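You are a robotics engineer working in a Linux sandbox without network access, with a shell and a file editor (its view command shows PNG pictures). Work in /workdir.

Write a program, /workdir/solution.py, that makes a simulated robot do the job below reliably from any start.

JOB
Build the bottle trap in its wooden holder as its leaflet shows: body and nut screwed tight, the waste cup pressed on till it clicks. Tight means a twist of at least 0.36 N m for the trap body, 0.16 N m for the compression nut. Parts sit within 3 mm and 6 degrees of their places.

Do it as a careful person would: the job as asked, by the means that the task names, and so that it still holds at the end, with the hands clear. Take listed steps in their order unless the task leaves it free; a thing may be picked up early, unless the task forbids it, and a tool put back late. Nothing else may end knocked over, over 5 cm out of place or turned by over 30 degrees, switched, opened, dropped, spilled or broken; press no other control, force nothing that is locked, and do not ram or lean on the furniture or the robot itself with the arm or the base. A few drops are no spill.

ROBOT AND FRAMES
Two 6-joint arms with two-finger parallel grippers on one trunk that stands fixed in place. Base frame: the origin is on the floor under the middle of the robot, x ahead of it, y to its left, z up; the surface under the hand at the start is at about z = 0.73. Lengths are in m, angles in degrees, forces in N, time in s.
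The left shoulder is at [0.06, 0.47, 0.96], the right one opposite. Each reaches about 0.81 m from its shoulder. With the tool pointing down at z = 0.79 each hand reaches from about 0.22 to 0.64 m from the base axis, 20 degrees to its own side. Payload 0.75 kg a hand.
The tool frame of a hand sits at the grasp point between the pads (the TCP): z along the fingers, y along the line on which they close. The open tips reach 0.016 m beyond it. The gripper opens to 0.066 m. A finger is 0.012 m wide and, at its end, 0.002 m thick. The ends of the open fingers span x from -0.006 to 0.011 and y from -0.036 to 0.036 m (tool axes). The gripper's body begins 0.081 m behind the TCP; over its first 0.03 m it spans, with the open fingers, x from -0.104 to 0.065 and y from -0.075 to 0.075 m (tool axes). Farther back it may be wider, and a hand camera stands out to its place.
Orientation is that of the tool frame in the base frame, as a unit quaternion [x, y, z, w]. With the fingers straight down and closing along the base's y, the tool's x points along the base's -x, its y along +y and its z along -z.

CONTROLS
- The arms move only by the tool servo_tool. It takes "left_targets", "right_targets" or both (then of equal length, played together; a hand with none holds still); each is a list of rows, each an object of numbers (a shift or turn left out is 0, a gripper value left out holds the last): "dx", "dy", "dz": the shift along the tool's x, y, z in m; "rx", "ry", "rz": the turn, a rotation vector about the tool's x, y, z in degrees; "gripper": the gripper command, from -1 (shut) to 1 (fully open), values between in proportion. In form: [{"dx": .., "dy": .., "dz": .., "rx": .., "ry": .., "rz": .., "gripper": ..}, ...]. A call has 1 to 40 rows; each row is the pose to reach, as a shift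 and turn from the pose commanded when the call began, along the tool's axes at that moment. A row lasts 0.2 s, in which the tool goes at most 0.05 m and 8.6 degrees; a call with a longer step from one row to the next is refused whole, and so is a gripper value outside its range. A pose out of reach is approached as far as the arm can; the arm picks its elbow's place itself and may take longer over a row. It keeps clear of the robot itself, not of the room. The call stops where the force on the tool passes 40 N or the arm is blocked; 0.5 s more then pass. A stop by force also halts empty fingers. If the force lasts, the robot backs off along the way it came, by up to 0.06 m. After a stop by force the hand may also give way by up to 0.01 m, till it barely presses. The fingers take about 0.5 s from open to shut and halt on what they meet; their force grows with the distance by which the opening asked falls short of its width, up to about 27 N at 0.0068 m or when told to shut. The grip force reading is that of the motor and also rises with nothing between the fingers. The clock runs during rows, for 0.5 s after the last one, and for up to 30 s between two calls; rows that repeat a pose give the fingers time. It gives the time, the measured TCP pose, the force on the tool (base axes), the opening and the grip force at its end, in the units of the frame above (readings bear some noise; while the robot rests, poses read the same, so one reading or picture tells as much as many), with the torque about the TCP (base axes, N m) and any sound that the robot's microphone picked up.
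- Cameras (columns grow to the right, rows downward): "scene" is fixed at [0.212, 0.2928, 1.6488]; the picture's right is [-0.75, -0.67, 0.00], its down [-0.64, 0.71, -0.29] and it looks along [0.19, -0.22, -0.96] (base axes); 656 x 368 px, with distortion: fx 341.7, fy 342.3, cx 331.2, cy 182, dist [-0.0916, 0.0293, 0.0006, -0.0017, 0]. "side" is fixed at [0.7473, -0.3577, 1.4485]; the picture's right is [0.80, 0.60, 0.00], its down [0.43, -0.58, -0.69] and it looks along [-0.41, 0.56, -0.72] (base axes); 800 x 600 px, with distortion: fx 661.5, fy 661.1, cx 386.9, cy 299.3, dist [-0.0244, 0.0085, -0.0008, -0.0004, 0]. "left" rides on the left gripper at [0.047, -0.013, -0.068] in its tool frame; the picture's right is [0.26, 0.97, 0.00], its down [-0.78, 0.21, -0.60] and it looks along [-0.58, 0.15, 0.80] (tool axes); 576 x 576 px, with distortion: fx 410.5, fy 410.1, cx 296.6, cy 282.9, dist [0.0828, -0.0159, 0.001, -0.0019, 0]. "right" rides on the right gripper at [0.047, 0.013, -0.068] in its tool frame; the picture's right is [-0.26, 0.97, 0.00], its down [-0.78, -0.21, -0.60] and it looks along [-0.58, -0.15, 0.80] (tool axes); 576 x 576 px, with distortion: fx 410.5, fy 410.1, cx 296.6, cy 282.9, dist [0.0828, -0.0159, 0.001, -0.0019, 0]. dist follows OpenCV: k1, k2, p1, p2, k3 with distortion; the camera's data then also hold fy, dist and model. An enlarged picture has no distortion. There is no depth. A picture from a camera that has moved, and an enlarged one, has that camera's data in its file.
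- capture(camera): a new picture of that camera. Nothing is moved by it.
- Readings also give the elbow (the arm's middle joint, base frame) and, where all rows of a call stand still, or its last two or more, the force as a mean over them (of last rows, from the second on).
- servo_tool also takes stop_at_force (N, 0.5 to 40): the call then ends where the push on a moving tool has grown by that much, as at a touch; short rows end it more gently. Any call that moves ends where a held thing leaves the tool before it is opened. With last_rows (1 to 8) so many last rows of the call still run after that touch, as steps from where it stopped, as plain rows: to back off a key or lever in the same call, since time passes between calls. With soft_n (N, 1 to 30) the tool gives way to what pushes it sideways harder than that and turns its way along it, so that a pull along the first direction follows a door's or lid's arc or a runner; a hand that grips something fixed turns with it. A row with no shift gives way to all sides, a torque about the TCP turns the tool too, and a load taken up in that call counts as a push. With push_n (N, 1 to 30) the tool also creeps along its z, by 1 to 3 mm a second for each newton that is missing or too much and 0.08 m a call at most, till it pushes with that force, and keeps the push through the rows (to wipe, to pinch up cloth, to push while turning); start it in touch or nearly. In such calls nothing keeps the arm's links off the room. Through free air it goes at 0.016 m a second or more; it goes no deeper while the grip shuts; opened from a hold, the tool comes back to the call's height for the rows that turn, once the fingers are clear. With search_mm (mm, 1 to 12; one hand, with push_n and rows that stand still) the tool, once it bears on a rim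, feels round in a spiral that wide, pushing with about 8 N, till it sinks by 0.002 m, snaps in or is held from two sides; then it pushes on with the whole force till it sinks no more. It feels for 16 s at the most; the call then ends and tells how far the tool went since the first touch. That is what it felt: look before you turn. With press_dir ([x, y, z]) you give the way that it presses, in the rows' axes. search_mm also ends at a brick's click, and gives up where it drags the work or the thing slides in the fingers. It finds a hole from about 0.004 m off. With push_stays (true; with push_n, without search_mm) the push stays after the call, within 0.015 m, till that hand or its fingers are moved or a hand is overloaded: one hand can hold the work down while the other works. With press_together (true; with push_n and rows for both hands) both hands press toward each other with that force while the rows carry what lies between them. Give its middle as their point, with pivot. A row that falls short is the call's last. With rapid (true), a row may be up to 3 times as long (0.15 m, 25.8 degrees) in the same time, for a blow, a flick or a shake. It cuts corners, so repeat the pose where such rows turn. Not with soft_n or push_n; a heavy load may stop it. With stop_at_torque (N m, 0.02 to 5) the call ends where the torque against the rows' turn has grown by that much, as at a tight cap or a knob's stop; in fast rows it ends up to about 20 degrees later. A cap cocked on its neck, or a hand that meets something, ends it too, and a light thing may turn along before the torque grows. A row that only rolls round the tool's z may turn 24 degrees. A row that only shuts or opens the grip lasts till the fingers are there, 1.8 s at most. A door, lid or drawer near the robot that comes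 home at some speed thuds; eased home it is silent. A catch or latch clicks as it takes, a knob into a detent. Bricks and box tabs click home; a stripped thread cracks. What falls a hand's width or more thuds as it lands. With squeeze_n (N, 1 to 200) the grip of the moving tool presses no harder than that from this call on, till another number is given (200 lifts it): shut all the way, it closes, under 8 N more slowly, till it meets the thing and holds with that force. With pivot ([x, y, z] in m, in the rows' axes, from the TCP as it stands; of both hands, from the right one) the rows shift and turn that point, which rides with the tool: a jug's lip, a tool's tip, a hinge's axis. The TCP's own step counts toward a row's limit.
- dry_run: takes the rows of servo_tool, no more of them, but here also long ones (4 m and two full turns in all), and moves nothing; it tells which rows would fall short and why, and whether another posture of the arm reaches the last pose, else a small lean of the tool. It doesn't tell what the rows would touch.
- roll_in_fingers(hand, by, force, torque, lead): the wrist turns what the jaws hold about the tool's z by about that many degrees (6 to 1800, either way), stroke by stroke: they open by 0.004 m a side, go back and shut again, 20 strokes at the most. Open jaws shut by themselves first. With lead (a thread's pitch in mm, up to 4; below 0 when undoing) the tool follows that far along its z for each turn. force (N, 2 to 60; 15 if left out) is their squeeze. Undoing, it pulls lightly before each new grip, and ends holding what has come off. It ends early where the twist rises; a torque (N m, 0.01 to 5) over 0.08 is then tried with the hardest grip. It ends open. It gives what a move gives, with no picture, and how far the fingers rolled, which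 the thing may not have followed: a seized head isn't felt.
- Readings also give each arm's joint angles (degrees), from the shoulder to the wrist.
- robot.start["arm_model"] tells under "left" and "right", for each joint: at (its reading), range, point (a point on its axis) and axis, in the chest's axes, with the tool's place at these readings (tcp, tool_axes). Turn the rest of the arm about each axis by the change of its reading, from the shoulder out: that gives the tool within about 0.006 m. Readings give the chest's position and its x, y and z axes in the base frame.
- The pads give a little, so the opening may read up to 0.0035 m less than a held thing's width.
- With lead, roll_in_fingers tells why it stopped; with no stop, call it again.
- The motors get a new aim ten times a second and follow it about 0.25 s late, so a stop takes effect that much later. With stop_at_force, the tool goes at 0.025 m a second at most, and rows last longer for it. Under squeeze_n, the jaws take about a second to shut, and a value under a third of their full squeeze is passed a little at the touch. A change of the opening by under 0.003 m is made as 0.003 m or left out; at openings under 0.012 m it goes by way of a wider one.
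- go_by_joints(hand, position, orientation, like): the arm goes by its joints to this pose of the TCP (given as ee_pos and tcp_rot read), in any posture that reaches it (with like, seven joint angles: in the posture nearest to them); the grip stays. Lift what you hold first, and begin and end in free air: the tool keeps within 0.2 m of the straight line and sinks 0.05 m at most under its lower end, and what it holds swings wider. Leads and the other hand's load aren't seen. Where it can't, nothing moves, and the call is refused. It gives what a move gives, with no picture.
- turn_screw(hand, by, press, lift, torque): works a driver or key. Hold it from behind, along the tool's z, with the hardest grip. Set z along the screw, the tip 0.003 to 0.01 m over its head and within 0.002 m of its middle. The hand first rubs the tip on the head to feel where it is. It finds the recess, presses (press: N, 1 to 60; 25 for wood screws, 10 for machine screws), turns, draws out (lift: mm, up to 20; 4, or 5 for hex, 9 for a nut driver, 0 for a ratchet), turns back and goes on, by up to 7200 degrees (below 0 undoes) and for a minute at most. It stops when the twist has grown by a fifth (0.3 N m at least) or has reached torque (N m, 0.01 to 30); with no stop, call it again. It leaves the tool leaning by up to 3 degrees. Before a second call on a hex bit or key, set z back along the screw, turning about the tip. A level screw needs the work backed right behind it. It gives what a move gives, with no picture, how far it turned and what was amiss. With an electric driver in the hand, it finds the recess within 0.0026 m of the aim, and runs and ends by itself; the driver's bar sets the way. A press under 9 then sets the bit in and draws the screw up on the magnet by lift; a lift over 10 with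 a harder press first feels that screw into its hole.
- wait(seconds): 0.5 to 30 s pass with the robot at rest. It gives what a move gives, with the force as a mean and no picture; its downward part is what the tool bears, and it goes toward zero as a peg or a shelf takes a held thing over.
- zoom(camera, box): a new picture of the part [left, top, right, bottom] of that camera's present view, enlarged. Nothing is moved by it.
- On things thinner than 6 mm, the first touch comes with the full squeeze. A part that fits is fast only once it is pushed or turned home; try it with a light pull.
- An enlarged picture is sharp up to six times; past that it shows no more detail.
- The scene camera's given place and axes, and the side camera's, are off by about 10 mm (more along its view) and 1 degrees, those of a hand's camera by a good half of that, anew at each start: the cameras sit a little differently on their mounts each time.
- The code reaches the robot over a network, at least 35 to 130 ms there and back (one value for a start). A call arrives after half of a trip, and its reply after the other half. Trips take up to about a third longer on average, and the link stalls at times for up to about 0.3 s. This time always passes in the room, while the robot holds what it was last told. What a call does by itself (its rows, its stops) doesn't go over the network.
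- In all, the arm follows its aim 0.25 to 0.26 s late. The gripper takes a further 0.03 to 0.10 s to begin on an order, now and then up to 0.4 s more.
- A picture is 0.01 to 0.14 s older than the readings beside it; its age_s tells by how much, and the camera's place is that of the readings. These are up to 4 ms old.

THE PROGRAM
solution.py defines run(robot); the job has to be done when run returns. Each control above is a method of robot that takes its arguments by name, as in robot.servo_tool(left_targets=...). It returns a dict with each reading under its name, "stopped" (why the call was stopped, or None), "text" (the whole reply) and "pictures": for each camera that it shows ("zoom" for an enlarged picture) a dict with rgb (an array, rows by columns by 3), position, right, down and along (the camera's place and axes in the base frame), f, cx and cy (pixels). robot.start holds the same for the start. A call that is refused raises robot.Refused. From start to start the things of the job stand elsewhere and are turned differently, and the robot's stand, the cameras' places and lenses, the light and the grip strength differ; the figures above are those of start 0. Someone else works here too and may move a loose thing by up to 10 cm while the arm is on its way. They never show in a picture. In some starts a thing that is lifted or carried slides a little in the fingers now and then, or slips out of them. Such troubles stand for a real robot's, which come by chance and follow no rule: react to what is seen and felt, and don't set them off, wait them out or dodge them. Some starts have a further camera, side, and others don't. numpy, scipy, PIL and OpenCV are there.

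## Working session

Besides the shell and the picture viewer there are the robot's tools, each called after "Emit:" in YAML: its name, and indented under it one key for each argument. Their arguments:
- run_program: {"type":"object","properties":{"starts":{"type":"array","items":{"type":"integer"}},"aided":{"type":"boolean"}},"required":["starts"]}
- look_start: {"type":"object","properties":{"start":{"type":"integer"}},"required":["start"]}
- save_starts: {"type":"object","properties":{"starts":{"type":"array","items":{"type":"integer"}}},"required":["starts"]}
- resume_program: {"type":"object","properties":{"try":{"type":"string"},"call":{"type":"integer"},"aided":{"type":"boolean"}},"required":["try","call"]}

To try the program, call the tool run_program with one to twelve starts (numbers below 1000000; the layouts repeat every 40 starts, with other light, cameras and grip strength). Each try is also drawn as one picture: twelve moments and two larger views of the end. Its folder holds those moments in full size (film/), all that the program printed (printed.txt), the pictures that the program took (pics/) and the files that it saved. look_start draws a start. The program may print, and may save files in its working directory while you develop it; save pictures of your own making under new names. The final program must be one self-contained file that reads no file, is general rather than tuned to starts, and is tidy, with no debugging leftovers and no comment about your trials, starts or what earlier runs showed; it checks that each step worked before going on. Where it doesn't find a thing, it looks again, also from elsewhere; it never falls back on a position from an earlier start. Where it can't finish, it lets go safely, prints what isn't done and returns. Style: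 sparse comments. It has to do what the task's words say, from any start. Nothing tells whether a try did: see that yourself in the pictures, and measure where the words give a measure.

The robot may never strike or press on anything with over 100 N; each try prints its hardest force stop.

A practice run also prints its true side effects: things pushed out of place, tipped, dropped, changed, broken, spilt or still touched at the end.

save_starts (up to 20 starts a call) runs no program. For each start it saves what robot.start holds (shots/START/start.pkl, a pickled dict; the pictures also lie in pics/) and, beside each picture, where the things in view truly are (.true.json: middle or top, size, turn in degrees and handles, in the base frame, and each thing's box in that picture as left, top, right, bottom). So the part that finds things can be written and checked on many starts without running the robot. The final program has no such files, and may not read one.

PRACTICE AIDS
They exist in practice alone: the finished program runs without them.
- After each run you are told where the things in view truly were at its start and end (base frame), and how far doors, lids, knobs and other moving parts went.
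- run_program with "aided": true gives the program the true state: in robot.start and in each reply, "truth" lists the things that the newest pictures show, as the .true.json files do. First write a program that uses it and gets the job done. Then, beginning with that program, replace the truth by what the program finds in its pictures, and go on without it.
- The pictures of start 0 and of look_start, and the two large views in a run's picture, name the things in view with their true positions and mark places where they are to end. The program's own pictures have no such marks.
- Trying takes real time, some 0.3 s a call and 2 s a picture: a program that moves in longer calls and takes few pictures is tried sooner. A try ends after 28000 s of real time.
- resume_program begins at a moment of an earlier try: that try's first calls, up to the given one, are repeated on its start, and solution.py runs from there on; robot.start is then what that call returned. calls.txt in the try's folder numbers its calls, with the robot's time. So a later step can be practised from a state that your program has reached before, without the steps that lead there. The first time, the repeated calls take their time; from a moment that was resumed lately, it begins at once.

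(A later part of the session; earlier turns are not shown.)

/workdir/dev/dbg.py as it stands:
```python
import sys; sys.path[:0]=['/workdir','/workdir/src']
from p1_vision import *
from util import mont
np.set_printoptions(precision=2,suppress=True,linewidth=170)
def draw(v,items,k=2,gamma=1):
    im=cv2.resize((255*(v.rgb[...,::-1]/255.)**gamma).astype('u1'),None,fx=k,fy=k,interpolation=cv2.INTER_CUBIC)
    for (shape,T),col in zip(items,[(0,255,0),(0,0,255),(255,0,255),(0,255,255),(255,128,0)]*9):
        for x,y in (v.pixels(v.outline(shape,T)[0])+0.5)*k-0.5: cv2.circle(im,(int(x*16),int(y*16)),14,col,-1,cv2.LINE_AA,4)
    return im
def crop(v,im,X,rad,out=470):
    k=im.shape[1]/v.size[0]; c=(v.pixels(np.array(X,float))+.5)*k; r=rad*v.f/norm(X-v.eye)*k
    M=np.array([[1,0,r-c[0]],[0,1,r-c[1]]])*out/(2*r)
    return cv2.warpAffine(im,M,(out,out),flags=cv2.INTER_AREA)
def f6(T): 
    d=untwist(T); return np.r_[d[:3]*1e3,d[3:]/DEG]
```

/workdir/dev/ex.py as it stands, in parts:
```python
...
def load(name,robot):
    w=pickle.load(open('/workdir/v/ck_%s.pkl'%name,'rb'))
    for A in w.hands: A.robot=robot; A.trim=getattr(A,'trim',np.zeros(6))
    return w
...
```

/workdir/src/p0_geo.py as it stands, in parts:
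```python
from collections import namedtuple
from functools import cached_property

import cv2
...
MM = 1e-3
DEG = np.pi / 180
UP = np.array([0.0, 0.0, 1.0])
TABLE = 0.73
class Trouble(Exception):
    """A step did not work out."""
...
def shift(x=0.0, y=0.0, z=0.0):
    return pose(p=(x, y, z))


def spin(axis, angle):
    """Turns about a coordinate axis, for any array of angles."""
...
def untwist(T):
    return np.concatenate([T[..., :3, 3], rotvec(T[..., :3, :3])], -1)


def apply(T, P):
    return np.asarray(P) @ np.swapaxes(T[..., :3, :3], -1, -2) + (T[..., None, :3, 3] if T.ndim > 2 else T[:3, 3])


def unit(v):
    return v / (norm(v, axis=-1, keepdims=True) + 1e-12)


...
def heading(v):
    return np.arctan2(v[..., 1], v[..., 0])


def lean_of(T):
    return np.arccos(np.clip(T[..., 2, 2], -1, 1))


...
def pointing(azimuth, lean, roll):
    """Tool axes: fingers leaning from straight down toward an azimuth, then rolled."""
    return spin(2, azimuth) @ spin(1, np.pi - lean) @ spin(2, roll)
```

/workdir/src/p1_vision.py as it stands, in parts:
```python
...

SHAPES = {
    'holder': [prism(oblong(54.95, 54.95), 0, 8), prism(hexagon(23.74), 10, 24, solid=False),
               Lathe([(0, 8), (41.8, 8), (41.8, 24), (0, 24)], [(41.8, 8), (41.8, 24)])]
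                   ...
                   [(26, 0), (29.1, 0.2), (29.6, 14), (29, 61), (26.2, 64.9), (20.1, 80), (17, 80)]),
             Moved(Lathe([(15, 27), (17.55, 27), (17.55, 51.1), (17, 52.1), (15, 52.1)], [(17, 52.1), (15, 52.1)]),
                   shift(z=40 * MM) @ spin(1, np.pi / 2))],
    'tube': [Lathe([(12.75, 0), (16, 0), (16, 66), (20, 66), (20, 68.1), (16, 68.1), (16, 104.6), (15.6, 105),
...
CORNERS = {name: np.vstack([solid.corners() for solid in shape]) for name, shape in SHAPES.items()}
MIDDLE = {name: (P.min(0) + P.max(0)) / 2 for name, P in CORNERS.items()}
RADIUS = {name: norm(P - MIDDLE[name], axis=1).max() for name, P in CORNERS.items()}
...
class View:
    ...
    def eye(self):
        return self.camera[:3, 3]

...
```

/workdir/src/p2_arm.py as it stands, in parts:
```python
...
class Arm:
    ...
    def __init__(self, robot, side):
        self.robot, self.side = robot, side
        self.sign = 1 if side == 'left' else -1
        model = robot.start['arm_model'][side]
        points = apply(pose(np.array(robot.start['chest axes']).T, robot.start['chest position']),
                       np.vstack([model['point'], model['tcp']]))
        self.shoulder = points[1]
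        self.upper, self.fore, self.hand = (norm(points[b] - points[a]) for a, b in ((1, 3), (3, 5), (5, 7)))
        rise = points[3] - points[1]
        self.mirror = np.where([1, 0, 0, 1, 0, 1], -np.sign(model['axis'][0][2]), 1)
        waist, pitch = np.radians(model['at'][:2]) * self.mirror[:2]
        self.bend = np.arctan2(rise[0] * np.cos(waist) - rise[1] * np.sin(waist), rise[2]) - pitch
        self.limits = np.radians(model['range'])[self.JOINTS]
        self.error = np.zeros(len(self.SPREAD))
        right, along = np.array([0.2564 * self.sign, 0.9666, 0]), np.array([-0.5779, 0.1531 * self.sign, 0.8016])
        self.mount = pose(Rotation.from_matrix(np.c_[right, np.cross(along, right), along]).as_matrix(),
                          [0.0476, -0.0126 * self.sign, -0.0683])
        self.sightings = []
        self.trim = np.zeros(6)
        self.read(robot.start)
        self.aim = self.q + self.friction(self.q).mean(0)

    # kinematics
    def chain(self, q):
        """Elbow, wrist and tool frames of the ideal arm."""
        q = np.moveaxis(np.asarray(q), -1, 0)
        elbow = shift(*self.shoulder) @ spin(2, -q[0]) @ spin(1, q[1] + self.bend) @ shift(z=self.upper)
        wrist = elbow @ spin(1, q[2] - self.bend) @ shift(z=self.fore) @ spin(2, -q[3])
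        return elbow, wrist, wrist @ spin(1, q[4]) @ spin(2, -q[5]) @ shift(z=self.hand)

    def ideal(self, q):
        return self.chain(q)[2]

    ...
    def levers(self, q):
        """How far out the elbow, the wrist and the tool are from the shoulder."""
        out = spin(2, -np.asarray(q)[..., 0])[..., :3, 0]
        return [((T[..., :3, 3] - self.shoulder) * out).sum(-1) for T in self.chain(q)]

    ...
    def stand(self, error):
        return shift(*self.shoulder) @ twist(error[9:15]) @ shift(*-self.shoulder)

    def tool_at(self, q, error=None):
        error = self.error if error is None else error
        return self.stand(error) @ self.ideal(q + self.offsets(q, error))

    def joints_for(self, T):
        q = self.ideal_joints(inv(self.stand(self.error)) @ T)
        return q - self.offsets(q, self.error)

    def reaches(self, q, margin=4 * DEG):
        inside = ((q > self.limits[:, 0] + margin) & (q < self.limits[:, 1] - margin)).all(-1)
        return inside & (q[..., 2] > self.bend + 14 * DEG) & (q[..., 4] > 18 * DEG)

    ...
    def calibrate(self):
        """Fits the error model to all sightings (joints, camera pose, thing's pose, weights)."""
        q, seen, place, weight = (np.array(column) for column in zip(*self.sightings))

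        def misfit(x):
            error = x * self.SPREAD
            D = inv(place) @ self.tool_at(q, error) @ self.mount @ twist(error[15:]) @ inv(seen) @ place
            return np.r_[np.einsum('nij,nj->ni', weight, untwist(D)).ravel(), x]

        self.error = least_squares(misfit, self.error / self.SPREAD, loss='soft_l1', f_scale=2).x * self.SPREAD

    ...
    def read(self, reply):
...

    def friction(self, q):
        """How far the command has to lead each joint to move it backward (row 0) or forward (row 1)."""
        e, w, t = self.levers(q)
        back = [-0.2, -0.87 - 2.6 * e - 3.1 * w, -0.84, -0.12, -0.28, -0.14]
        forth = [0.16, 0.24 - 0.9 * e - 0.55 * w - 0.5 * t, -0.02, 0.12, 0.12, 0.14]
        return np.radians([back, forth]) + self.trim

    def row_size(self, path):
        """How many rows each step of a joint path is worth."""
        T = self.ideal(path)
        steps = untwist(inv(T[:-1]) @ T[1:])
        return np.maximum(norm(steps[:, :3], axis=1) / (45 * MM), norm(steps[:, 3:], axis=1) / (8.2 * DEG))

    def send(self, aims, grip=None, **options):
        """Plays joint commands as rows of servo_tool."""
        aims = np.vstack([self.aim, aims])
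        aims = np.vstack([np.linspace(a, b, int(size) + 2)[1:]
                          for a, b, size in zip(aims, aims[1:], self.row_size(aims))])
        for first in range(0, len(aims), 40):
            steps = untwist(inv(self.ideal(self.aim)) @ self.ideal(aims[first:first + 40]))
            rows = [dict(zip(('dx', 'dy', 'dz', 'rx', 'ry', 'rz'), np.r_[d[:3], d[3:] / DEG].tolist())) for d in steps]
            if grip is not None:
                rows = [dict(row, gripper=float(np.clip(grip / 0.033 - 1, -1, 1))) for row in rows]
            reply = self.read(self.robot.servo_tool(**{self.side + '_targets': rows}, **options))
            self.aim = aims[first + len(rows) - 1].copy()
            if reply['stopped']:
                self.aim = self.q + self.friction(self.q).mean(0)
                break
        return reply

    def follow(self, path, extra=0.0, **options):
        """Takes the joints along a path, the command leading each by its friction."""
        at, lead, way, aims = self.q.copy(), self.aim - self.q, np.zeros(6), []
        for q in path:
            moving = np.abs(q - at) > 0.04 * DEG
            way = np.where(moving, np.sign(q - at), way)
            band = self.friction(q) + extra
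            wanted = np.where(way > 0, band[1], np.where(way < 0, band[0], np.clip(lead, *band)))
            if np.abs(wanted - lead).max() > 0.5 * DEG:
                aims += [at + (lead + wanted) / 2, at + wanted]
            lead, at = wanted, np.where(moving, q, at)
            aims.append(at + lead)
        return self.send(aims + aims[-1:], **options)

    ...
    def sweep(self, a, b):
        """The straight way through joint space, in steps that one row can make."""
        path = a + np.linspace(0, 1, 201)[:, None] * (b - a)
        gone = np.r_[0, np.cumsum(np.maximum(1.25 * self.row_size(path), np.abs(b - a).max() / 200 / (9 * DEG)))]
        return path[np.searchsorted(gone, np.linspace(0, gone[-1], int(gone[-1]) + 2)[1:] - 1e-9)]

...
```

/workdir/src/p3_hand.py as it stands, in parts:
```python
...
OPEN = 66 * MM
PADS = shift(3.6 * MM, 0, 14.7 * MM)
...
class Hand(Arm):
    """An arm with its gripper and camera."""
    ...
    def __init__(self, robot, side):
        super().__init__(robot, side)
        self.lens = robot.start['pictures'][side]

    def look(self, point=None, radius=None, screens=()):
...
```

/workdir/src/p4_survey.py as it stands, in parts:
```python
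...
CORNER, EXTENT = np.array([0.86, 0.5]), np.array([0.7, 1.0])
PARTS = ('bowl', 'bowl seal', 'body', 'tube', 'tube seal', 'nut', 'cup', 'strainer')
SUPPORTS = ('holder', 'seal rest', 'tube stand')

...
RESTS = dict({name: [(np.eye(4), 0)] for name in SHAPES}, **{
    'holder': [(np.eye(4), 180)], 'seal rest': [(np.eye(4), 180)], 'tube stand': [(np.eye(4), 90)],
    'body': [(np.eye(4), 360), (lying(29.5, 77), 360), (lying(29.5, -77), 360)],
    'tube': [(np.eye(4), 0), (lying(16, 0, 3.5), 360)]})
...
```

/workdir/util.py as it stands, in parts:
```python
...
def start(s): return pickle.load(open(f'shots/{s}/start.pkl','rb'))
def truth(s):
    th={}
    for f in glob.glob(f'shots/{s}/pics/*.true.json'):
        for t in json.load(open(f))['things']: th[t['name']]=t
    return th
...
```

View /workdir/start0/pics/000_side.png

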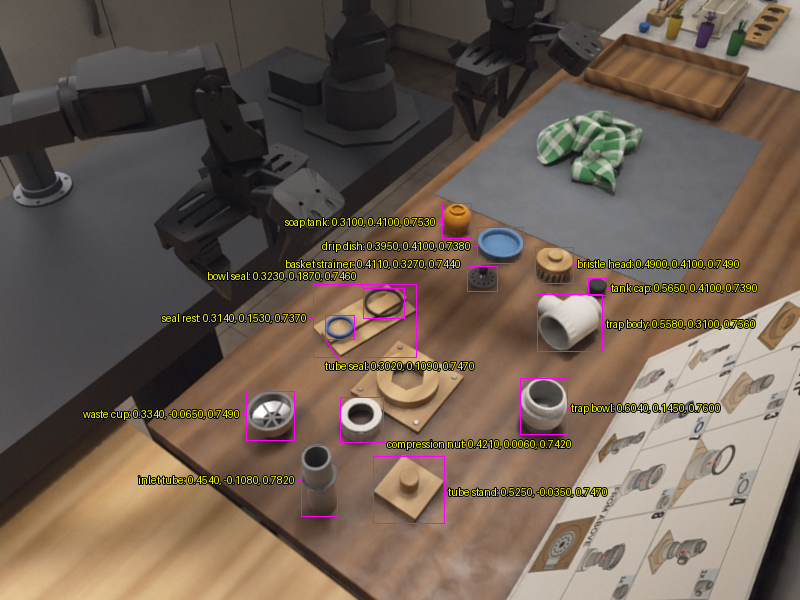

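```bash
cd /workdir && python - <<'EOF'
s=open('src/p2_arm.py').read()
old=s[s.index("    def friction(self, q):"):s.index("    def row_size")]
new='''    def friction(self, q):
        """How far the command has to lead each joint to move it backward (row 0) or forward (row 1)."""
        e, w, t = self.levers(q)
        side = 0.39 * np.sin(q[1] + q[2]) * np.sin(q[3]) * np.sin(q[4])
        back = [-0.17, -0.6 - 2.6 * e - 3.1 * w, -0.8, side - 0.18, -0.25 - 1.5 * (t - w), -0.2]
        forth = [0.15, 0.44 - 0.9 * e - 0.55 * w - 0.5 * t, 0.04, side + 0.18, 0.25 - 1.5 * (t - w), 0.2]
        return np.radians([back, forth]) + self.trim

    def sync(self):
        """Sets the command afresh, in the middle of the friction band, where it is no longer known."""
        self.aim = self.q + self.friction(self.q).mean(0)
        T = self.ideal(self.aim)
        with suppress(self.robot.Refused):
            self.read(self.robot.go_by_joints(hand=self.side, position=T[:3, 3].tolist(),
                                              orientation=Rotation.from_matrix(T[:3, :3]).as_quat().tolist(),
                                              like=np.insert(self.q * self.mirror / DEG, 2, 0).tolist()))

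'''
s=s.replace(old,new)
old=s[s.index("    def send("):s.index("    def follow(")]
new='''    def send(self, aims, grip=None, **options):
        """Plays joint commands as rows of servo_tool. Returns why they ended early, if they did."""
        aims = np.vstack([self.aim, aims])
        aims = np.vstack([np.linspace(a, b, int(size) + 2)[1:]
                          for a, b, size in zip(aims, aims[1:], self.row_size(aims))])
        for first in range(0, len(aims), 40):
            steps = untwist(inv(self.ideal(self.aim)) @ self.ideal(aims[first:first + 40]))
            rows = [dict(zip(('dx', 'dy', 'dz', 'rx', 'ry', 'rz'), np.r_[d[:3], d[3:] / DEG].tolist())) for d in steps]
            if grip is not None:
                rows = [dict(row, gripper=float(np.clip(grip / 0.033 - 1, -1, 1))) for row in rows]
            reply = self.read(self.robot.servo_tool(**{self.side + '_targets': rows}, **options))
            self.aim = aims[first + len(rows) - 1].copy()
            halt = reply['stopped'] or next((key for key in reply if key.startswith(self.side + ' hand')), None)
            if halt:
                self.sync()
                if 'stop_at_torque' not in options:
                    raise Trouble('the %s arm was stopped: %s' % (self.side, halt))
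                return halt

'''
s=s.replace(old,new)
s=s.replace("""        self.read(robot.start)
        self.aim = self.q + self.friction(self.q).mean(0)
""","""        self.read(robot.start)
        self.sync()
""")
s=s.replace("loss='soft_l1', f_scale=2","loss='soft_l1'")
open('src/p2_arm.py','w').write(s)
s=open('src/p0_geo.py').read()
s=s.replace("from collections import namedtuple\n","from collections import namedtuple\nfrom contextlib import suppress\n")
open('src/p0_geo.py','w').write(s)
EOF
cat > src/p5_plan.py <<'EOF'
from p4_survey import *


# ---------------------------------------------------------------- planning

TURNS = spin(2, np.arange(36) * 10 * DEG)
BACK = 45 * MM


class Hold:
    """A way to hold a part (mm): pads at a height on its axis or aside on its wall, fingers pitched from the axis."""

    def __init__(self, height, width, pitches, aside=0):
        self.width, self.opening = width * MM, min(width * MM + 12 * MM, OPEN)
        self.pitches = np.radians(np.array(pitches))
        rise = 5 * np.abs(np.sin(self.pitches)) * bool(aside)
        self.poses = np.array([[TURNS @ shift(0, side * aside * MM, (height + up) * MM) @ spin(1, np.pi - pitch)
                                @ inv(PADS) for side in ((1, -1) if aside else (1,))]
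                               for pitch, up in zip(self.pitches, rise)]).reshape(len(pitches), -1, 4, 4)


def pitches(least, most):
    return [pitch for pitch in range(-most, most + 1, 10) if abs(pitch) >= least]


# The first hold of each part is the one by which it is fitted; the others serve to set it down elsewhere.
HOLDS = {'bowl': [Hold(51.5, 49, range(20, 71, 10)), Hold(51.5, 49, range(-70, 11, 10))],
         'bowl seal': [Hold(2.5, 4.3, pitches(0, 30), 27.35)],
         'body': [Hold(73.5, 41.8, pitches(0, 70)), Hold(73.5, 41.8, pitches(80, 90)), Hold(9, 59.2, pitches(90, 130))],
         'tube': [Hold(94, 32, pitches(0, 70)), Hold(45, 32, pitches(70, 110))],
         'tube seal': [Hold(2.7, 4.1, pitches(0, 30), 18.45)],
         'nut': [Hold(13, 53.4, pitches(0, 50))],
         'cup': [Hold(33, 60, pitches(0, 40))],
         'strainer': [Hold(23.5, 13.7, pitches(0, 40))]}

# Each part's place: the thing it goes onto, and the heights on that thing (mm) at which the part's foot is
# when the two meet, when it comes to rest, and when it is home.
Seat = namedtuple('Seat', 'on mouth rest home')
SEATS = {'bowl': Seat('holder', 24, 8, 8), 'bowl seal': Seat('bowl', 60, 43.8, 43.8), 'body': Seat('bowl', 60, 53, 48),
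         'tube': Seat('body', 80, 14.5, 14.5), 'tube seal': Seat('tube', 105, 68.1, 68.1),
         'nut': Seat('tube', 84, 58, 53), 'cup': Seat('tube', 105, 96, 88), 'strainer': Seat('cup', 37, 20, 20)}


def hand_balls(opening, sign):
    """Balls (x, y, z, radius) that stand for a gripper in the tool frame."""
    balls = []
    for back in (0, 5, 11, 18, 26, 35, 45, 56, 68, 80):
        t, margin = min(back / 68, 1), min(back / 12, 2.5)
        xs, ys = np.linspace(-1.5 - 24 * t, 8.5 + 16 * t, 2 if back < 20 else 3), (6 * t, 2.5 + 0.42 * back)
        balls += [(x, side * (opening / MM / 2 + y), 16.3 - back, margin) for x in xs for y in ys for side in (-1, 1)]
    balls += [(x, y, z, 12) for x in (-31, 24) for y in np.linspace(-69, 69, 9) for z in (-75, -102)]
    balls += [(-3, y, z, 12) for y in (-69, 69) for z in (-75, -102)]
    balls += [(x, -13 * sign, z, 15) for x in (40, 52) for z in (-75, -88)]
    balls += [(x, y, z, 14) for x, z in ((-64, -108), (-88, -103), (-105, -118), (-100, -138)) for y in (-16, 0, 16)]
    return np.array(balls + [(0, 0, z, 46) for z in (-135, -165, -195)]) * MM


class Planner(World):
    """Finds poses and ways in which an arm keeps clear of the things."""

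    def gaps(self, hand, q, opening, but=(), load=None):
        """For each posture, how far the arm and its load (name, pose in the tool) stay from each thing."""
        balls = hand_balls(opening, hand.sign)
        if load:
            balls = np.vstack([balls, np.pad(apply(load[1], CORNERS[load[0]][::3]), ((0, 0), (0, 1)))])
        elbow, wrist, _ = (T[:, None, :3, 3] for T in hand.chain(q))
        forearm = apply(hand.stand(hand.error), wrist + np.linspace(0, 0.6, 5)[:, None] * (elbow - wrist))
        P = np.concatenate([apply(hand.tool_at(q), balls[:, :3]), forearm], 1)
        radius = np.r_[balls[:, 3], [45 * MM] * 5]
        unseen = (np.abs(P[..., 1] - self.things['holder'][1, 3]) > 0.44) | (P[..., 0] < 0.15)
        gaps = {'table': (P[..., 2] - radius - TABLE - 0.11 * unseen).min(1)}
        for name in self.things.keys() - set(but):
            offset = P - apply(self.things[name], MIDDLE[name])
            near = np.einsum('ijk,ijk->ij', offset, offset) < (RADIUS[name] + radius + 40 * MM) ** 2
            each = np.ones(near.shape)
            each[near] = self.gap(P[near], name)
            gaps[name] = (each - radius).min(1)
        return gaps

    def clearance(self, hand, q, opening=OPEN, but=(), load=None):
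        return np.min(list(self.gaps(hand, q, opening, but, load).values()), 0)

    def costs(self, hand, tools, opening, but, lift=0.0):
        """How awkward each tool pose is, also when drawn back or lifted; inf if it is impossible."""
        shape, tools = tools.shape[:-2], tools.reshape(-1, 4, 4)
        stages = [tools, tools @ shift(z=-BACK / 2), tools @ shift(z=-BACK)] + [shift(z=lift) @ tools] * (lift > 0)
        q = hand.joints_for(np.array(stages))
        able = hand.reaches(q).all(0) & (np.ptp(q, axis=0).max(1) < 50 * DEG)
        stretch, wrist = (q[..., 2].min(0) - hand.bend) / DEG, q[..., 4].min(0) / DEG
        cost = (np.maximum(40 - stretch, 0) / 18) ** 2 + (np.maximum(42 - wrist, 0) / 16) ** 2
        cost += (q[0, :, 3] / (110 * DEG)) ** 2 + (q[0, :, 5] / (165 * DEG)) ** 6
        for stage in q:
            if able.any():
                for name, gap in self.gaps(hand, stage[able], opening, but).items():
                    least, ample = (0.2 * MM, 4 * MM) if name in ('table', 'seal rest') else (2 * MM, 12 * MM)
                    cost[able] += np.where(gap < least, np.inf, 3 * (np.maximum(ample - gap, 0) / (10 * MM)) ** 2)
                able &= np.isfinite(cost)
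        return np.where(able, cost, np.inf).reshape(shape)

    def seat(self, name, height):
        """The upright pose of a part at a height (mm) on the thing that it goes onto."""
        below = self.things[SEATS[name].on]
        return shift(*apply(below, height * MM * UP)) @ spin(2, heading(below[:3, 0]))

    def seat_costs(self, hand, name, grasps):
        seat = SEATS[name]
        height = seat.mouth if 'seal' in name else seat.rest
        return self.costs(hand, self.seat(name, height) @ grasps, HOLDS[name][0].opening, (name, seat.on),
                          (seat.mouth - height + 25) * MM)

    def fitting_costs(self, name):
        """For each hand and pitch, how awkward it is to bring a part to its seat."""
        hold = HOLDS[name][0]
        tables = [self.seat_costs(hand, name, hold.poses).reshape(len(hold.pitches), -1, 36) for hand in self.hands]
        rank = 5 if name == 'bowl' else 1
        return [np.repeat(np.sort(table)[..., rank], 36, 1) + (hold.pitches[:, None] / (45 * DEG)) ** 2
                for table in tables]

    def best_grasp(self, name, T, hold, onward):
        """The cheapest (cost, hand, hold, grasp) for a part at T, given each hand's costs of going on from there."""
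        options = []
        for hand, later in zip(self.hands, onward):
            cost = later + np.zeros(hold.poses.shape[:2])
            able = np.isfinite(cost) & ((T @ hold.poses)[..., 2, 2] < -0.3)
            cost[~able] = np.inf
            if able.any():
                cost[able] += self.costs(hand, T @ hold.poses[able], hold.opening, [name], BACK)
            options.append((cost.min(), hand, hold, hold.poses.reshape(-1, 4, 4)[cost.argmin()]))
        return min(options, key=lambda option: option[0])

    def direct_grasp(self, name):
        return self.best_grasp(name, self.things[name], HOLDS[name][0], self.fitting_costs(name))

    def any_grasp(self, name):
        T = self.things[name]
        return min((self.best_grasp(name, T, hold, [2 + 2 * (T @ hold.poses)[..., 2, 2]] * 2) for hold in HOLDS[name]),
                   key=lambda option: option[0])

    @contextmanager
    def foreseeing(self, name, toward):
        """Builds the stack in thought until it is a part's turn, with the outlet toward a point."""
        things = dict(self.things)
        for part in PARTS[:PARTS.index(name)]:
            if part not in self.fixed:
                T = self.seat(part, SEATS[part].home)
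                self.things[part] = shift(*T[:3, 3]) @ spin(2, heading(toward - T[:3, 3]))
        try:
            yield
        finally:
            self.things = things

    def in_the_way(self, name):
        """Whether a part lies so near the holder that the growing stack would hit it or wall it in."""
        T = self.things[name]
        if norm((apply(T, MIDDLE[name]) - self.things['holder'][:3, 3])[:2]) > 0.15:
            return False
        with self.foreseeing(name, apply(T, MIDDLE[name])):
            P = apply(T, CORNERS[name])
            P = np.vstack([P, (P + np.roll(P, 16, 0)) / 2])
            hit = any(self.gap(P, part).min() < 12 * MM for part in PARTS[:PARTS.index(name)] if part not in self.fixed)
            later = self.any_grasp(name)[0]
        return hit or later > self.any_grasp(name)[0] + 3

    def free_spots(self, name, count=5):
        centre = self.things['holder'][:3, 3]
        x, y = np.mgrid[0.3:0.62:0.015, -0.24:0.241:0.015]
        P = np.c_[x.ravel(), y.ravel() + centre[1], 0 * x.ravel() + TABLE]
        room = np.min([self.gap(P + z * UP, other) for other in self.things if other != name
                       for z in (5 * MM, 25 * MM, 60 * MM)] + [norm(P - centre, axis=1) - 70 * MM], 0)
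        for _ in range(count):
            k = room.argmax()
            if room[k] > RADIUS[name] + 5 * MM:
                yield P[k], room[k] - RADIUS[name]
            room[norm(P - P[k], axis=1) < 60 * MM] = 0

    def station(self, hand, name, grasp, opening):
        """The best place on the table for a held part, and one from which it can be fitted if there is such."""
        options = []
        for spot, room in self.free_spots(name):
            for rest, period in RESTS[name]:
                flat = abs(rest[2, 2]) < 0.7
                rest = shift(*-apply(rest, MIDDLE[name])[:2]) @ rest
                rolls = TURNS[::18] if flat and name != 'body' else TURNS[:1]
                places = (shift(*spot) @ TURNS[::3, None] @ rest @ rolls).reshape(-1, 4, 4)
                cost = self.costs(hand, places @ grasp, opening, [name], BACK) + max(0.0, 2 - room / (20 * MM))
                options += [(cost[k], places[k]) for k in np.argsort(cost)[:8 if flat else 1] if cost[k] < np.inf]
        if not options:
            raise Trouble('there is no place to set the %s down' % name)

        def total(option):
            with self.foreseeing(name, option[1][:3, 3]):
                return option[0] + min(self.best_grasp(name, option[1], HOLDS[name][0], onward)[0], 50)

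        with self.foreseeing(name, hand.shoulder):
            onward = self.fitting_costs(name)
        return min(options, key=total)[1]

    def stroke(self, name, hold, span, allowed=True):
        """The best (hand, tool poses) for turning a part of the stack clockwise by up to span steps of 10 degrees."""
        best = np.inf, None, None
        for hand in self.hands:
            tools = shift(*self.things[name][:3, 3]) @ spin(2, heading(self.things[name][:3, 0])) @ hold.poses
            cost, q = self.costs(hand, tools, hold.opening, [name]), hand.joints_for(tools)
            cost += np.where(allowed, 0, np.inf) + (hold.pitches[:, None] / (25 * DEG)) ** 2
            smooth = np.abs(q - np.roll(q, 1, 1)).max(2) < 30 * DEG
            total = cost
            for steps in range(1, span + 1):
                total = total + np.where(np.roll(smooth, steps - 1, 1), np.roll(cost, steps, 1), np.inf)
                pitch, turn = np.unravel_index(total.argmin(), total.shape)
                worth = total.min() / (steps + 1) + 1.2 * span / steps
                if worth < best[0]:
                    best = worth, hand, tools[pitch, turn - np.arange(steps + 1)]
        if best[1] is None:
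            raise Trouble('no hand can turn the %s' % name)
        return best[1:]

    def route(self, hand, goal, opening):
        """Joint poses that lead to a goal over the things; None if there is no clear way."""
        def raised(q, height):
            q = hand.joints_for(shift(z=height) @ hand.tool_at(q)) if height else q
            low = np.maximum(hand.limits[:, 0] + 3 * DEG, [-9, -9, hand.bend + 12 * DEG, -9, 16 * DEG, -9])
            return np.clip(q, low, hand.limits[:, 1] - 3 * DEG)

        best, but = (8 * MM, None), hand.load[:1] if hand.load else ()
        heights = (0, 0.04, 0.08, 0.13, 0.2)
        for first, last in sorted(((a, b) for a in heights for b in heights), key=sum):
            corners = [hand.q, raised(hand.q, first), raised(goal, last), goal]
            corners = [hand.q] + [b for a, b in zip(corners, corners[1:]) if np.abs(b - a).max() > 0.1 * DEG]
            fine = np.vstack([hand.q] + [np.linspace(a, b, int(np.abs(b - a).max() / (2.5 * DEG)) + 3)
                                         for a, b in zip(corners, corners[1:])])
            gap = self.clearance(hand, fine, opening, but, hand.load)
            ends = [gap[k] + 0.08 * np.abs(fine - fine[k]).max(1) for k in (0, -1)]
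            lack = (np.minimum(np.minimum(*ends), 30 * MM) - gap).max()
            if lack < best[0]:
                best = lack, np.vstack([hand.sweep(a, b) for a, b in zip(corners, corners[1:])] + [goal])
            if lack < 1 * MM:
                break
        return best[1]

    def vantages(self, hand, point, distances, leans, clear=40 * MM, count=1200):
        """Postures from which a hand's camera has a point in view."""
        draw = np.random.default_rng(0).uniform
        R = pointing(draw(-np.pi, np.pi, count), draw(*leans, count), draw(-np.pi, np.pi, count))
        sight = unit((R @ hand.camera)[:, :3, 2] + 0.35 * R[:, :3, 2])
        R[:, :3, 3] = point - sight * draw(*distances, count)[:, None] - (R @ hand.camera)[:, :3, 3]
        q = hand.joints_for(R)
        q = q[hand.reaches(q, 10 * DEG) & (q[:, 4] > 25 * DEG) & (sight[:, 2] < -0.6)]
        return q[self.clearance(hand, q) > clear] if len(q) else q
EOF
python - <<'EOF'
s=open('/workdir/src/p0_geo.py').read()
s=s.replace("import suppress","import contextmanager, suppress")
open('/workdir/src/p0_geo.py','w').write(s)
s=open('/workdir/src/p2_arm.py').read()
s=s.replace("""        return inside & (q[..., 2] > self.bend + 14 * DEG) & (q[..., 4] > 18 * DEG)""",
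"""        return (inside & (q[..., 2] > self.bend + 14 * DEG) & (q[..., 2] < 140 * DEG) & (np.abs(q[..., 3]) < 110 * DEG)
                & (q[..., 4] > 18 * DEG))""")
open('/workdir/src/p2_arm.py','w').write(s)
s=open('/workdir/src/p3_hand.py').read()
s=s.replace("""        self.lens = robot.start['pictures'][side]
""","""        self.lens, self.load = robot.start['pictures'][side], None
""")
open('/workdir/src/p3_hand.py','w').write(s)
EOF
cat t2.py | head -40; ls v/things*; python -c "
import pickle;d=pickle.load(open('v/things0.pkl','rb'));print(type(d), d.keys() if isinstance(d,dict) else len(d))"
```

```text
import sys,pickle,time; sys.path[:0]=['/workdir/dev','/workdir/src']
from p4_survey import *
from dbg import *
from util import truth
N={'bowl':'trap bowl','body':'trap body','tube':'inlet tube','nut':'compression nut','cup':'waste cup','strainer':'basket strainer','leaflet':'trap leaflet'}
ims=[]
class R: pass
for s in eval(sys.argv[1]):
    out,r,st=pickle.load(open(f'runs/033_start{s}/tiles.pkl','rb')); pics=[z for b,z in out]
    R.start=st; w=World(R); w.overview=lambda:pics
    t=time.time(); seen=w.survey(); t1=time.time()-t;  w.survey(); t2=time.time()-t-t1
    th=truth(s); th.update({t['name']:t for t in r['truth']})
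    d={n:apply(T,MIDDLE[n])-th[N.get(n,n)]['centre'] for n,T in w.things.items() if N.get(n,n) in th}
    m=np.median(list(d.values()),0)
    print(s,'%.1f %.1f'%(t1,t2),'missing',set(SHAPES)-set(w.things),'off',m*1e3,'yaw %.1f'%(heading(w.things['holder'][:3,0])/DEG),{n:np.round((x-m)*1e3).tolist() for n,x in d.items() if norm(x-m)>.005})
    pickle.dump(w.things,open(f'v/things{s}.pkl','wb'))
    fine=from_above([View(p,w.camera) for p in pics],.6*MM); im=draw(fine,[(SHAPES[n],T) for n,T in w.things.items() if n!='leaflet'],1)
    cv2.polylines(im,[fine.pixels(apply(w.things['leaflet'],[[0,-.21,0],[0,.21,0]])).astype('i4')],False,(0,0,255),2)
    y=int(fine.pixels(w.things['holder'][:3,3])[0]); ims.append(im[170:1100,max(0,y-640):y+520])
mont(ims[:4],2,'v/a.png',.62)
v/things0.pkl
v/things1.pkl
v/things2.pkl
v/things3.pkl
v/things4.pkl
v/things5.pkl
v/things6.pkl
v/things7.pkl
v/things8.pkl
v/things9.pkl
<class 'dict'> dict_keys(['holder', 'leaflet', 'seal rest', 'tube stand', 'bowl seal', 'cup', 'tank cap', 'strainer', 'bristle head', 'tube seal', 'drip dish', 'nut', 'tube', 'soap tank', 'body', 'bowl'])
```

```bash
cd /workdir && cat > t13.py <<'EOF'
import sys,pickle,time; sys.path[:0]=['/workdir/dev','/workdir/src']
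from p5_plan import *
from dbg import *
from util import start
class R:
    Refused=KeyError
    def go_by_joints(s,**k): raise KeyError
def desc(g): 
    return 'p%d'%round(np.arctan2(-(inv(spin(2,heading(g[:3,1])-np.pi/2))@g)[0,2]*-1,-g[2,2])/DEG)
for s in eval(sys.argv[1]):
    r=R(); r.start=start(s); w=Planner(r); w.hands=[Hand(r,sd) for sd in('left','right')]; w.things=pickle.load(open(f'v/things{s}.pkl','rb'))
    H=w.things['holder']; t=time.time(); out=[]
    def relay(name):
        c,hand,hold,g=w.any_grasp(name)
        if c==np.inf: out.append(name+' NOGRASP'); return
        if name!='body': g=spin(2,np.pi/2-heading(g[:3,1]))@g
        S=w.station(hand,name,g,hold.opening); w.things[name]=S
        out.append('[%s moved %s %.1f %s to %.2f %.2f lean %d]'%(name,hand.side[0],c,desc(g),*S[:2,3],lean_of(S)/DEG))
    for name in PARTS:
        for other in PARTS[PARTS.index(name)+1:]:
            if w.in_the_way(other): relay(other)
        c,hand,hold,g=w.direct_grasp(name)
        if c>14: out.append('(%.0f)'%c); relay(name); c,hand,hold,g=w.direct_grasp(name)
        out.append('%s %s %.1f %s;'%(name,hand.side[0],c,desc(g)))
        w.things[name]=w.seat(name,SEATS[name].home); w.fixed.append(name)
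        if name in('body','nut'):
            hand,tools=w.stroke(name,Hold(73.5,41.8,pitches(0,40)) if name=='body' else Hold(13,53.4,pitches(0,40)),27); out.append('<%s %d %d>'%(hand.side[0],len(tools)*10-10,180-lean_of(tools[0])/DEG))
    print(s,H[:2,3],'%.1fs'%(time.time()-t),' '.join(out))
EOF
python t13.py "range(10)"
```

```text
0 [0.43 0.09] 2.9s bowl l 0.3 p20; bowl seal l 0.0 p0; body l 1.3 p-40; <l 270 0> tube r 1.1 p40; tube seal l 0.3 p0; nut r 0.9 p30; <l 270 0> cup l 0.1 p10; strainer l 0.1 p-10;
1 [ 0.51 -0.08] 2.1s bowl r 0.6 p30; bowl seal r 0.1 p10; body l 2.5 p-60; <r 140 20> tube r 0.3 p20; tube seal r 0.6 p20; nut l 1.5 p40; <r 140 20> cup r 0.2 p20; strainer r 0.2 p20;
2 [ 0.44 -0.13] 2.3s bowl r 1.1 p30; bowl seal r 0.0 p0; body r 1.8 p-50; <r 270 0> tube r 0.0 p0; tube seal r 0.3 p0; nut r 0.0 p10; <r 270 0> cup r 0.2 p-10; strainer r 0.2 p20;
3 [ 0.52 -0.05] 2.0s bowl l 1.9 p40; bowl seal r 0.3 p10; (inf) body NOGRASP body l inf p-70; <r 110 20> tube r 1.2 p40; tube seal r 0.6 p20; nut r 1.4 p-40; <r 110 20> (inf) cup NOGRASP cup l inf p-40; strainer r 0.5 p30;
4 [ 0.45 -0.13] 1.4s bowl r 1.3 p30; bowl seal r 0.0 p0; body l 2.5 p-60; <r 270 0> tube r 0.2 p20; tube seal r 0.4 p0; nut r 3.4 p20; <r 270 0> cup r 0.0 p0; strainer r 0.0 p0;
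5 [0.45 0.04] 1.9s bowl l 0.3 p20; bowl seal l 0.0 p0; body l 1.7 p-50; <l 170 10> tube l 0.2 p20; tube seal l 0.3 p10; nut r 0.8 p-30; <l 160 10> cup l 1.1 p40; strainer l 0.4 p20;
6 [ 0.42 -0.09] 3.0s bowl r 0.4 p20; bowl seal r 0.0 p0; body l 2.4 p60; <r 270 0> (inf) [tube moved r 0.6 p110 to 0.27 -0.29 lean 86] tube r 0.8 p-30; tube seal r 0.3 p0; nut r 0.0 p0; <r 270 0> cup r 0.0 p0; strainer r 0.7 p30;
7 [ 0.43 -0.11] 3.0s [nut moved r 0.1 p20 to 0.30 -0.35 lean 0] bowl r 0.3 p20; bowl seal r 0.0 p0; body r 1.6 p-50; <r 270 0> tube r 0.0 p0; tube seal r 0.3 p0; nut r 0.1 p-10; <r 270 0> cup r 0.0 p0; strainer r 0.2 p20;
8 [0.44 0.07] 3.6s bowl l 0.4 p20; bowl seal l 0.0 p0; (inf) [body moved l 0.0 p90 to 0.43 0.29 lean 90] body l 1.2 p40; <l 270 0> tube r 1.1 p40; tube seal l 0.4 p10; nut l 0.7 p30; <l 270 0> cup l 0.6 p30; strainer l 0.2 p10;
9 [0.44 0.12] 2.2s bowl l 0.3 p20; bowl seal l 0.0 p0; body l 2.3 p60; <l 270 0> tube l 0.4 p20; tube seal l 0.3 p0; nut l 0.2 p20; <l 270 0> cup l 0.0 p0; strainer l 0.0 p0;
```

```bash
cd /workdir && cat > t14.py <<'EOF'
import sys,pickle,time; sys.path[:0]=['/workdir/dev','/workdir/src']
from p5_plan import *
from dbg import *
from util import start,truth
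class R:
    Refused=KeyError
    def go_by_joints(s,**k): raise KeyError
s=3
r=R(); r.start=start(s); w=Planner(r); w.hands=[Hand(r,sd) for sd in('left','right')]; w.things=pickle.load(open(f'v/things{s}.pkl','rb'))
d=np.array(truth(s)['trap body']['centre'])-apply(w.things['body'],MIDDLE['body']); print(d)
for k in w.things: w.things[k]=shift(d[0],d[1])@w.things[k]
print(w.things['body'],w.things['leaflet'][:3,3])
for name,holds in(('body',[Hold(73.5,41.8,pitches(0,110)),Hold(9,59.2,pitches(70,170)),Hold(45,58,pitches(0,170))]),('cup',[Hold(33,60,pitches(0,70))])):
  for hold in holds:
    for A in w.hands:
        c=w.costs(A,w.things[name]@hold.poses,hold.opening,[name],BACK)
        i=np.argsort(c.ravel())[:4]; print(name,hold.width,A.side,[(round(float(c.ravel()[k]),1),int(round(hold.pitches[k//36]/DEG)),int(k%36*10),int(180-lean_of(w.things[name]@hold.poses[k//36,k%36])/DEG)) for k in i if c.ravel()[k]<99])
for s in range(20):
    t=truth(s); print(s,[(n.split()[-1],round(min(np.hypot(x['centre'][0]-.06,x['centre'][1]-y) for y in(.47,-.47)),2)) for n,x in t.items() if n in('trap body','trap bowl','waste cup','compression nut','inlet tube','basket strainer') and min(np.hypot(x['centre'][0]-.06,x['centre'][1]-y) for y in(.47,-.47))>.64])
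EOF
python t14.py; python - <<'EOF'
import cv2
im=cv2.imread('/workdir/shots/3/pics/000_scene.png'); cv2.imwrite('/workdir/v/a.png',cv2.resize(im[20:260,180:480],None,fx=3,fy=3,interpolation=cv2.INTER_CUBIC))
EOF
```

```text
[-0.03 -0.01 -0.  ]
[[ 0.62  0.11  0.78  0.62]
 [ 0.76  0.14 -0.63  0.  ]
 [-0.18  0.98  0.    0.76]
 [ 0.    0.    0.    1.  ]] [ 0.73 -0.06  0.73]
body 0.0418 left []
body 0.0418 right []
body 0.0592 left []
body 0.0592 right []
body 0.058 left []
body 0.058 right []
cup 0.06 left []
cup 0.06 right [(0.5, 40, 50, 40), (0.5, 50, 60, 50), (0.5, -50, 240, 50), (0.5, 40, 10, 40)]
0 []
1 [('bowl', np.float64(0.67))]
2 [('body', np.float64(0.71))]
3 [('body', np.float64(0.75)), ('nut', np.float64(0.65)), ('cup', np.float64(0.7))]
4 [('bowl', np.float64(0.65)), ('nut', np.float64(0.66))]
5 [('cup', np.float64(0.66))]
6 [('tube', np.float64(0.68)), ('body', np.float64(0.67))]
7 []
8 []
9 [('tube', np.float64(0.65))]
10 [('bowl', np.float64(0.68))]
11 [('body', np.float64(0.68)), ('cup', np.float64(0.69))]
12 [('bowl', np.float64(0.66)), ('nut', np.float64(0.65))]
13 []
14 [('body', np.float64(0.68))]
15 [('cup', np.float64(0.69))]
16 [('tube', np.float64(0.68))]
17 [('strainer', np.float64(0.69))]
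18 [('nut', np.float64(0.69))]
19 [('bowl', np.float64(0.64))]
```

View /workdir/v/a.png

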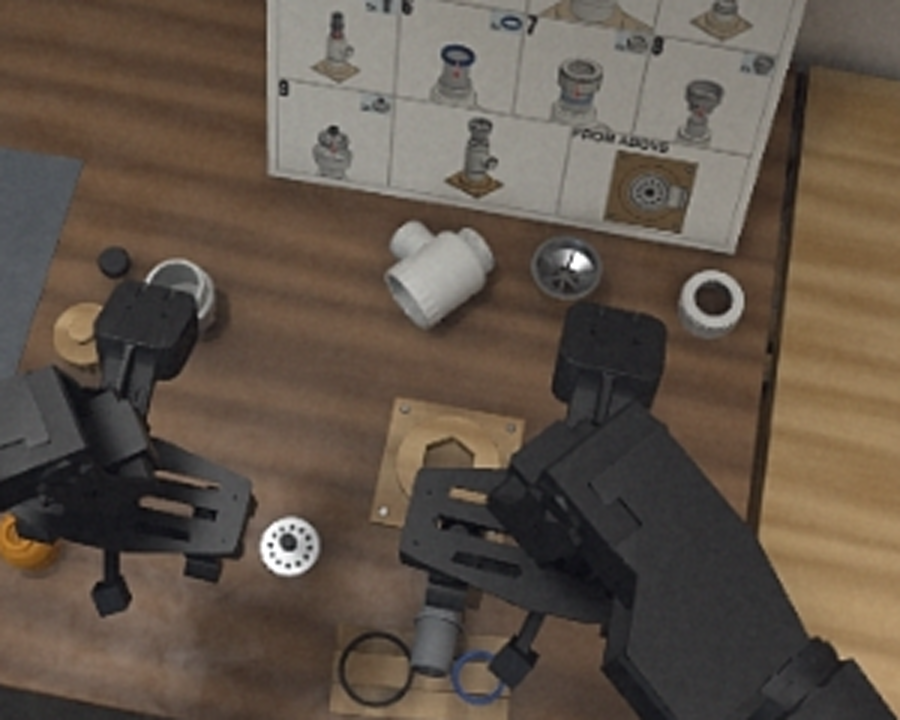

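```bash
cd /workdir && python - <<'EOF'
s=open('src/p5_plan.py').read()
s=s.replace("def __init__(self, height, width, pitches, aside=0):","def __init__(self, height, width, pitches, aside=0, frame=np.eye(4)):")
s=s.replace("""        self.poses = np.array([[TURNS @ shift(0, side * aside * MM, (height + up) * MM) @ spin(1, np.pi - pitch)
                                @ inv(PADS) for side in ((1, -1) if aside else (1,))]
                               for pitch, up in zip(self.pitches, rise)]).reshape(len(pitches), -1, 4, 4)
""","""        poses = [[TURNS @ shift(0, side * aside * MM, (height + up) * MM) @ spin(1, np.pi - pitch)
                  for side in ((1, -1) if aside else (1,))] for pitch, up in zip(self.pitches, rise)]
        self.poses = frame @ np.reshape(poses, (len(pitches), -1, 4, 4)) @ inv(PADS)
""")
s=s.replace("""         'body': [Hold(73.5, 41.8, pitches(0, 70)), Hold(73.5, 41.8, pitches(80, 90)), Hold(9, 59.2, pitches(90, 130))],
         'tube': [Hold(94, 32, pitches(0, 70)), Hold(45, 32, pitches(70, 110))],""",
"""         'body': [Hold(73.5, 41.8, pitches(0, 70)), Hold(73.5, 41.8, pitches(80, 90)), Hold(9, 59.2, pitches(90, 160)),
                  Hold(45, 35, pitches(0, 80), frame=OUTLET)],
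         'tube': [Hold(94, 32, pitches(0, 70)), Hold(45, 32, pitches(50, 130)), Hold(15, 32, pitches(110, 180))],""")
s=s.replace("Hold(13, 53.4, pitches(0, 50))","Hold(13, 53.4, pitches(0, 60))").replace("Hold(33, 60, pitches(0, 40))","Hold(33, 60, pitches(0, 60))").replace("Hold(23.5, 13.7, pitches(0, 40))","Hold(23.5, 13.7, pitches(0, 40)), Hold(24.5, 13.7, pitches(50, 70))")
s=s.replace("""def pitches(least""","""def backed(T, distance=BACK):
    \"\"\"Tool poses drawn back along the fingers, or straight up where the camera is on the lower side.\"\"\"
    way = unit(np.stack([np.minimum(T[..., 2, 0], 0), 0 * T[..., 2, 1], np.minimum(T[..., 2, 2], -0.4)], -1))
    T = T.copy()
    T[..., :3, 3] += distance * np.einsum('...ij,...j->...i', T[..., :3, :3], way)
    return T


def pitches(least""")
s=s.replace("stages = [tools, tools @ shift(z=-BACK / 2), tools @ shift(z=-BACK)] +","stages = [tools, backed(tools, BACK / 2), backed(tools)] +")
s=s.replace("[-9, -9, hand.bend + 12 * DEG, -9, 16 * DEG, -9]","[-9, -9, hand.bend + 12 * DEG, -9, 8 * DEG, -9]")
open('src/p5_plan.py','w').write(s)
s=open('src/p2_arm.py').read()
s=s.replace("(q[..., 4] > 18 * DEG)","(q[..., 4] > 8 * DEG)")
open('src/p2_arm.py','w').write(s)
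s=open('src/p1_vision.py').read()
s=s.replace("""[(17, 52.1), (15, 52.1)]),
                   shift(z=40 * MM) @ spin(1, np.pi / 2))],""","""[(17, 52.1), (15, 52.1)]), OUTLET)],""")
s=s.replace("SHAPES = {\n","OUTLET = shift(z=40 * MM) @ spin(1, np.pi / 2)\nSHAPES = {\n")
open('src/p1_vision.py','w').write(s)
EOF
cat > t14.py <<'EOF'
import sys,pickle,time; sys.path[:0]=['/workdir/dev','/workdir/src']
from p5_plan import *
from dbg import *
from util import start,truth
class R:
    Refused=KeyError
    def go_by_joints(s,**k): raise KeyError
s=3
r=R(); r.start=start(s); w=Planner(r); w.hands=[Hand(r,sd) for sd in('left','right')]; w.things=pickle.load(open(f'v/things{s}.pkl','rb'))
d=np.array(truth(s)['trap body']['centre'])-apply(w.things['body'],MIDDLE['body'])
for k in w.things: w.things[k]=shift(d[0],d[1])@w.things[k]
for n in('body','cup'):
    c,A,hold,g=w.any_grasp(n); print(n,c,A.side,hold.width,A.joints_for(w.things[n]@g)/DEG)
w.things={k:w.things[k] for k in('holder','leaflet')}
for name in PARTS:
  if 'seal' in name: continue
  for rest,period in RESTS[name][:2]:
    if name=='body' and rest[2,2]>.7: continue
    print(name,end=' ')
    for x in(.6,.63,.65,.67):
        ok=[]
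        for y in(0,.03,.06):
          for yaw in range(0,360,40) if rest[2,2]<.7 else [0]:
            w.things[name]=shift(x,y,TABLE)@spin(2,yaw*DEG)@shift(*-apply(rest,MIDDLE[name])[:2])@rest
            ok.append(w.any_grasp(name)[0]<99)
        print(x,np.reshape(ok,(3,-1)).mean(1),end='  ')
    print(); del w.things[name]
EOF
time python t14.py
```

```text
body inf left 0.0418 [ 27.    93.67  11.23  91.95 123.73 164.75]
cup 0.7952124363409145 right 0.06 [-24.58  64.61  46.04 -28.39  35.34  43.84]
bowl 0.6 [1. 1. 1.]  0.63 [1. 1. 1.]  0.65 [0. 1. 1.]  0.67 [0. 0. 1.]  
body 0.6 [1. 1. 1.]  0.63 [1. 1. 1.]  0.65 [1. 1. 1.]  0.67 [0.   0.78 1.  ]  
tube 0.6 [1. 1. 1.]  0.63 [1. 1. 1.]  0.65 [1. 1. 1.]  0.67 [0. 1. 1.]  
tube 0.6 [1. 1. 1.]  0.63 [1.   0.89 1.  ]  0.65 [0.56 0.78 0.89]  0.67 [0.   0.44 0.78]  
nut 0.6 [1. 1. 1.]  0.63 [0. 1. 1.]  0.65 [0. 0. 1.]  0.67 [0. 0. 0.]  
cup 0.6 [1. 1. 1.]  0.63 [0. 1. 1.]  0.65 [0. 0. 1.]  0.67 [0. 0. 0.]  
strainer 0.6 [1. 1. 1.]  0.63 [0. 1. 1.]  0.65 [0. 0. 1.]  0.67 [0. 0. 0.]  
real	0m3.665s
user	0m3.814s
sys	0m0.044s
```

```bash
cd /workdir && python - <<'EOF'
s=open('src/p2_arm.py').read()
s=s.replace("def reaches(self, q, margin=4 * DEG):","def reaches(self, q, margin=1.5 * DEG):")
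open('src/p2_arm.py','w').write(s)
s=open('src/p5_plan.py').read()
s=s.replace("cost += (q[0, :, 3] / (110 * DEG)) ** 2 + (q[0, :, 5] / (165 * DEG)) ** 6",
"cost += (q[0, :, 3] / (110 * DEG)) ** 2 + (q[0, :, 5] / (160 * DEG)) ** 8 + np.exp(q[0, :, 1] / DEG / 2 - 33.5)")
s=s.replace("hand.limits[:, 0] + 3 * DEG","hand.limits[:, 0] + DEG").replace("hand.limits[:, 1] - 3 * DEG","hand.limits[:, 1] - DEG")
open('src/p5_plan.py','w').write(s)
EOF
cat >> t14.py <<'EOF'
w.things=pickle.load(open(f'v/things{s}.pkl','rb'))
for k in w.things: w.things[k]=shift(d[0],d[1])@w.things[k]
A=w.hands[0]; hold=HOLDS['body'][2]; tools=(w.things['body']@hold.poses).reshape(-1,4,4); q=A.joints_for(tools); m=A.reaches(q)
g=w.gaps(A,q[m],hold.opening,['body'])
for i,k in enumerate(np.where(m)[0]): print(hold.pitches[k//36]/DEG,k%36*10,q[k]/DEG,{n:round(float(x[i])*1e3) for n,x in g.items() if x[i]<.01})
EOF
python t14.py | cut -c1-170 | head -50
```

```text
body 4.886554186080379 left 0.0592 [40.17 67.84 45.51 -1.62 16.47  2.59]
cup 1.0769224177160552 right 0.06 [-33.76  64.22  46.88  27.55  34.27 -41.89]
bowl 0.6 [1. 1. 1.]  0.63 [1. 1. 1.]  0.65 [1. 1. 1.]  0.67 [0. 0. 1.]  
body 0.6 [1. 1. 1.]  0.63 [1. 1. 1.]  0.65 [1. 1. 1.]  0.67 [0.89 0.89 1.  ]  
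tube 0.6 [1. 1. 1.]  0.63 [1. 1. 1.]  0.65 [1. 1. 1.]  0.67 [1. 1. 1.]  
tube 0.6 [1. 1. 1.]  0.63 [1. 1. 1.]  0.65 [1.   0.89 1.  ]  0.67 [0.67 0.78 0.78]  
nut 0.6 [1. 1. 1.]  0.63 [0. 1. 1.]  0.65 [0. 0. 1.]  0.67 [0. 0. 0.]  
cup 0.6 [1. 1. 1.]  0.63 [1. 1. 1.]  0.65 [0. 1. 1.]  0.67 [0. 0. 1.]  
strainer 0.6 [1. 1. 1.]  0.63 [1. 1. 1.]  0.65 [0. 1. 1.]  0.67 [0. 0. 1.]  
-150.0 120 [  43.95   67.61   55.22 -105.75   14.37  -88.47] {'table': -17, 'holder': 0}
-140.0 90 [ 37.83  67.54  47.78  29.12  16.08 159.07] {}
-140.0 110 [  42.53   67.72   47.3   -31.11   17.02 -155.15] {}
140.0 270 [ 37.74  68.18  45.29  26.49  17.75 -18.22] {}
140.0 280 [40.17 67.84 45.51 -1.62 16.47  2.59] {}
140.0 290 [ 42.59  68.39  44.76 -28.35  18.67  21.99] {}
150.0 260 [ 36.34  67.38  54.54 105.03  13.01 -88.83] {}
150.0 300 [  44.13   67.62   53.87 -100.39   14.22   86.1 ] {'holder': 7}
```

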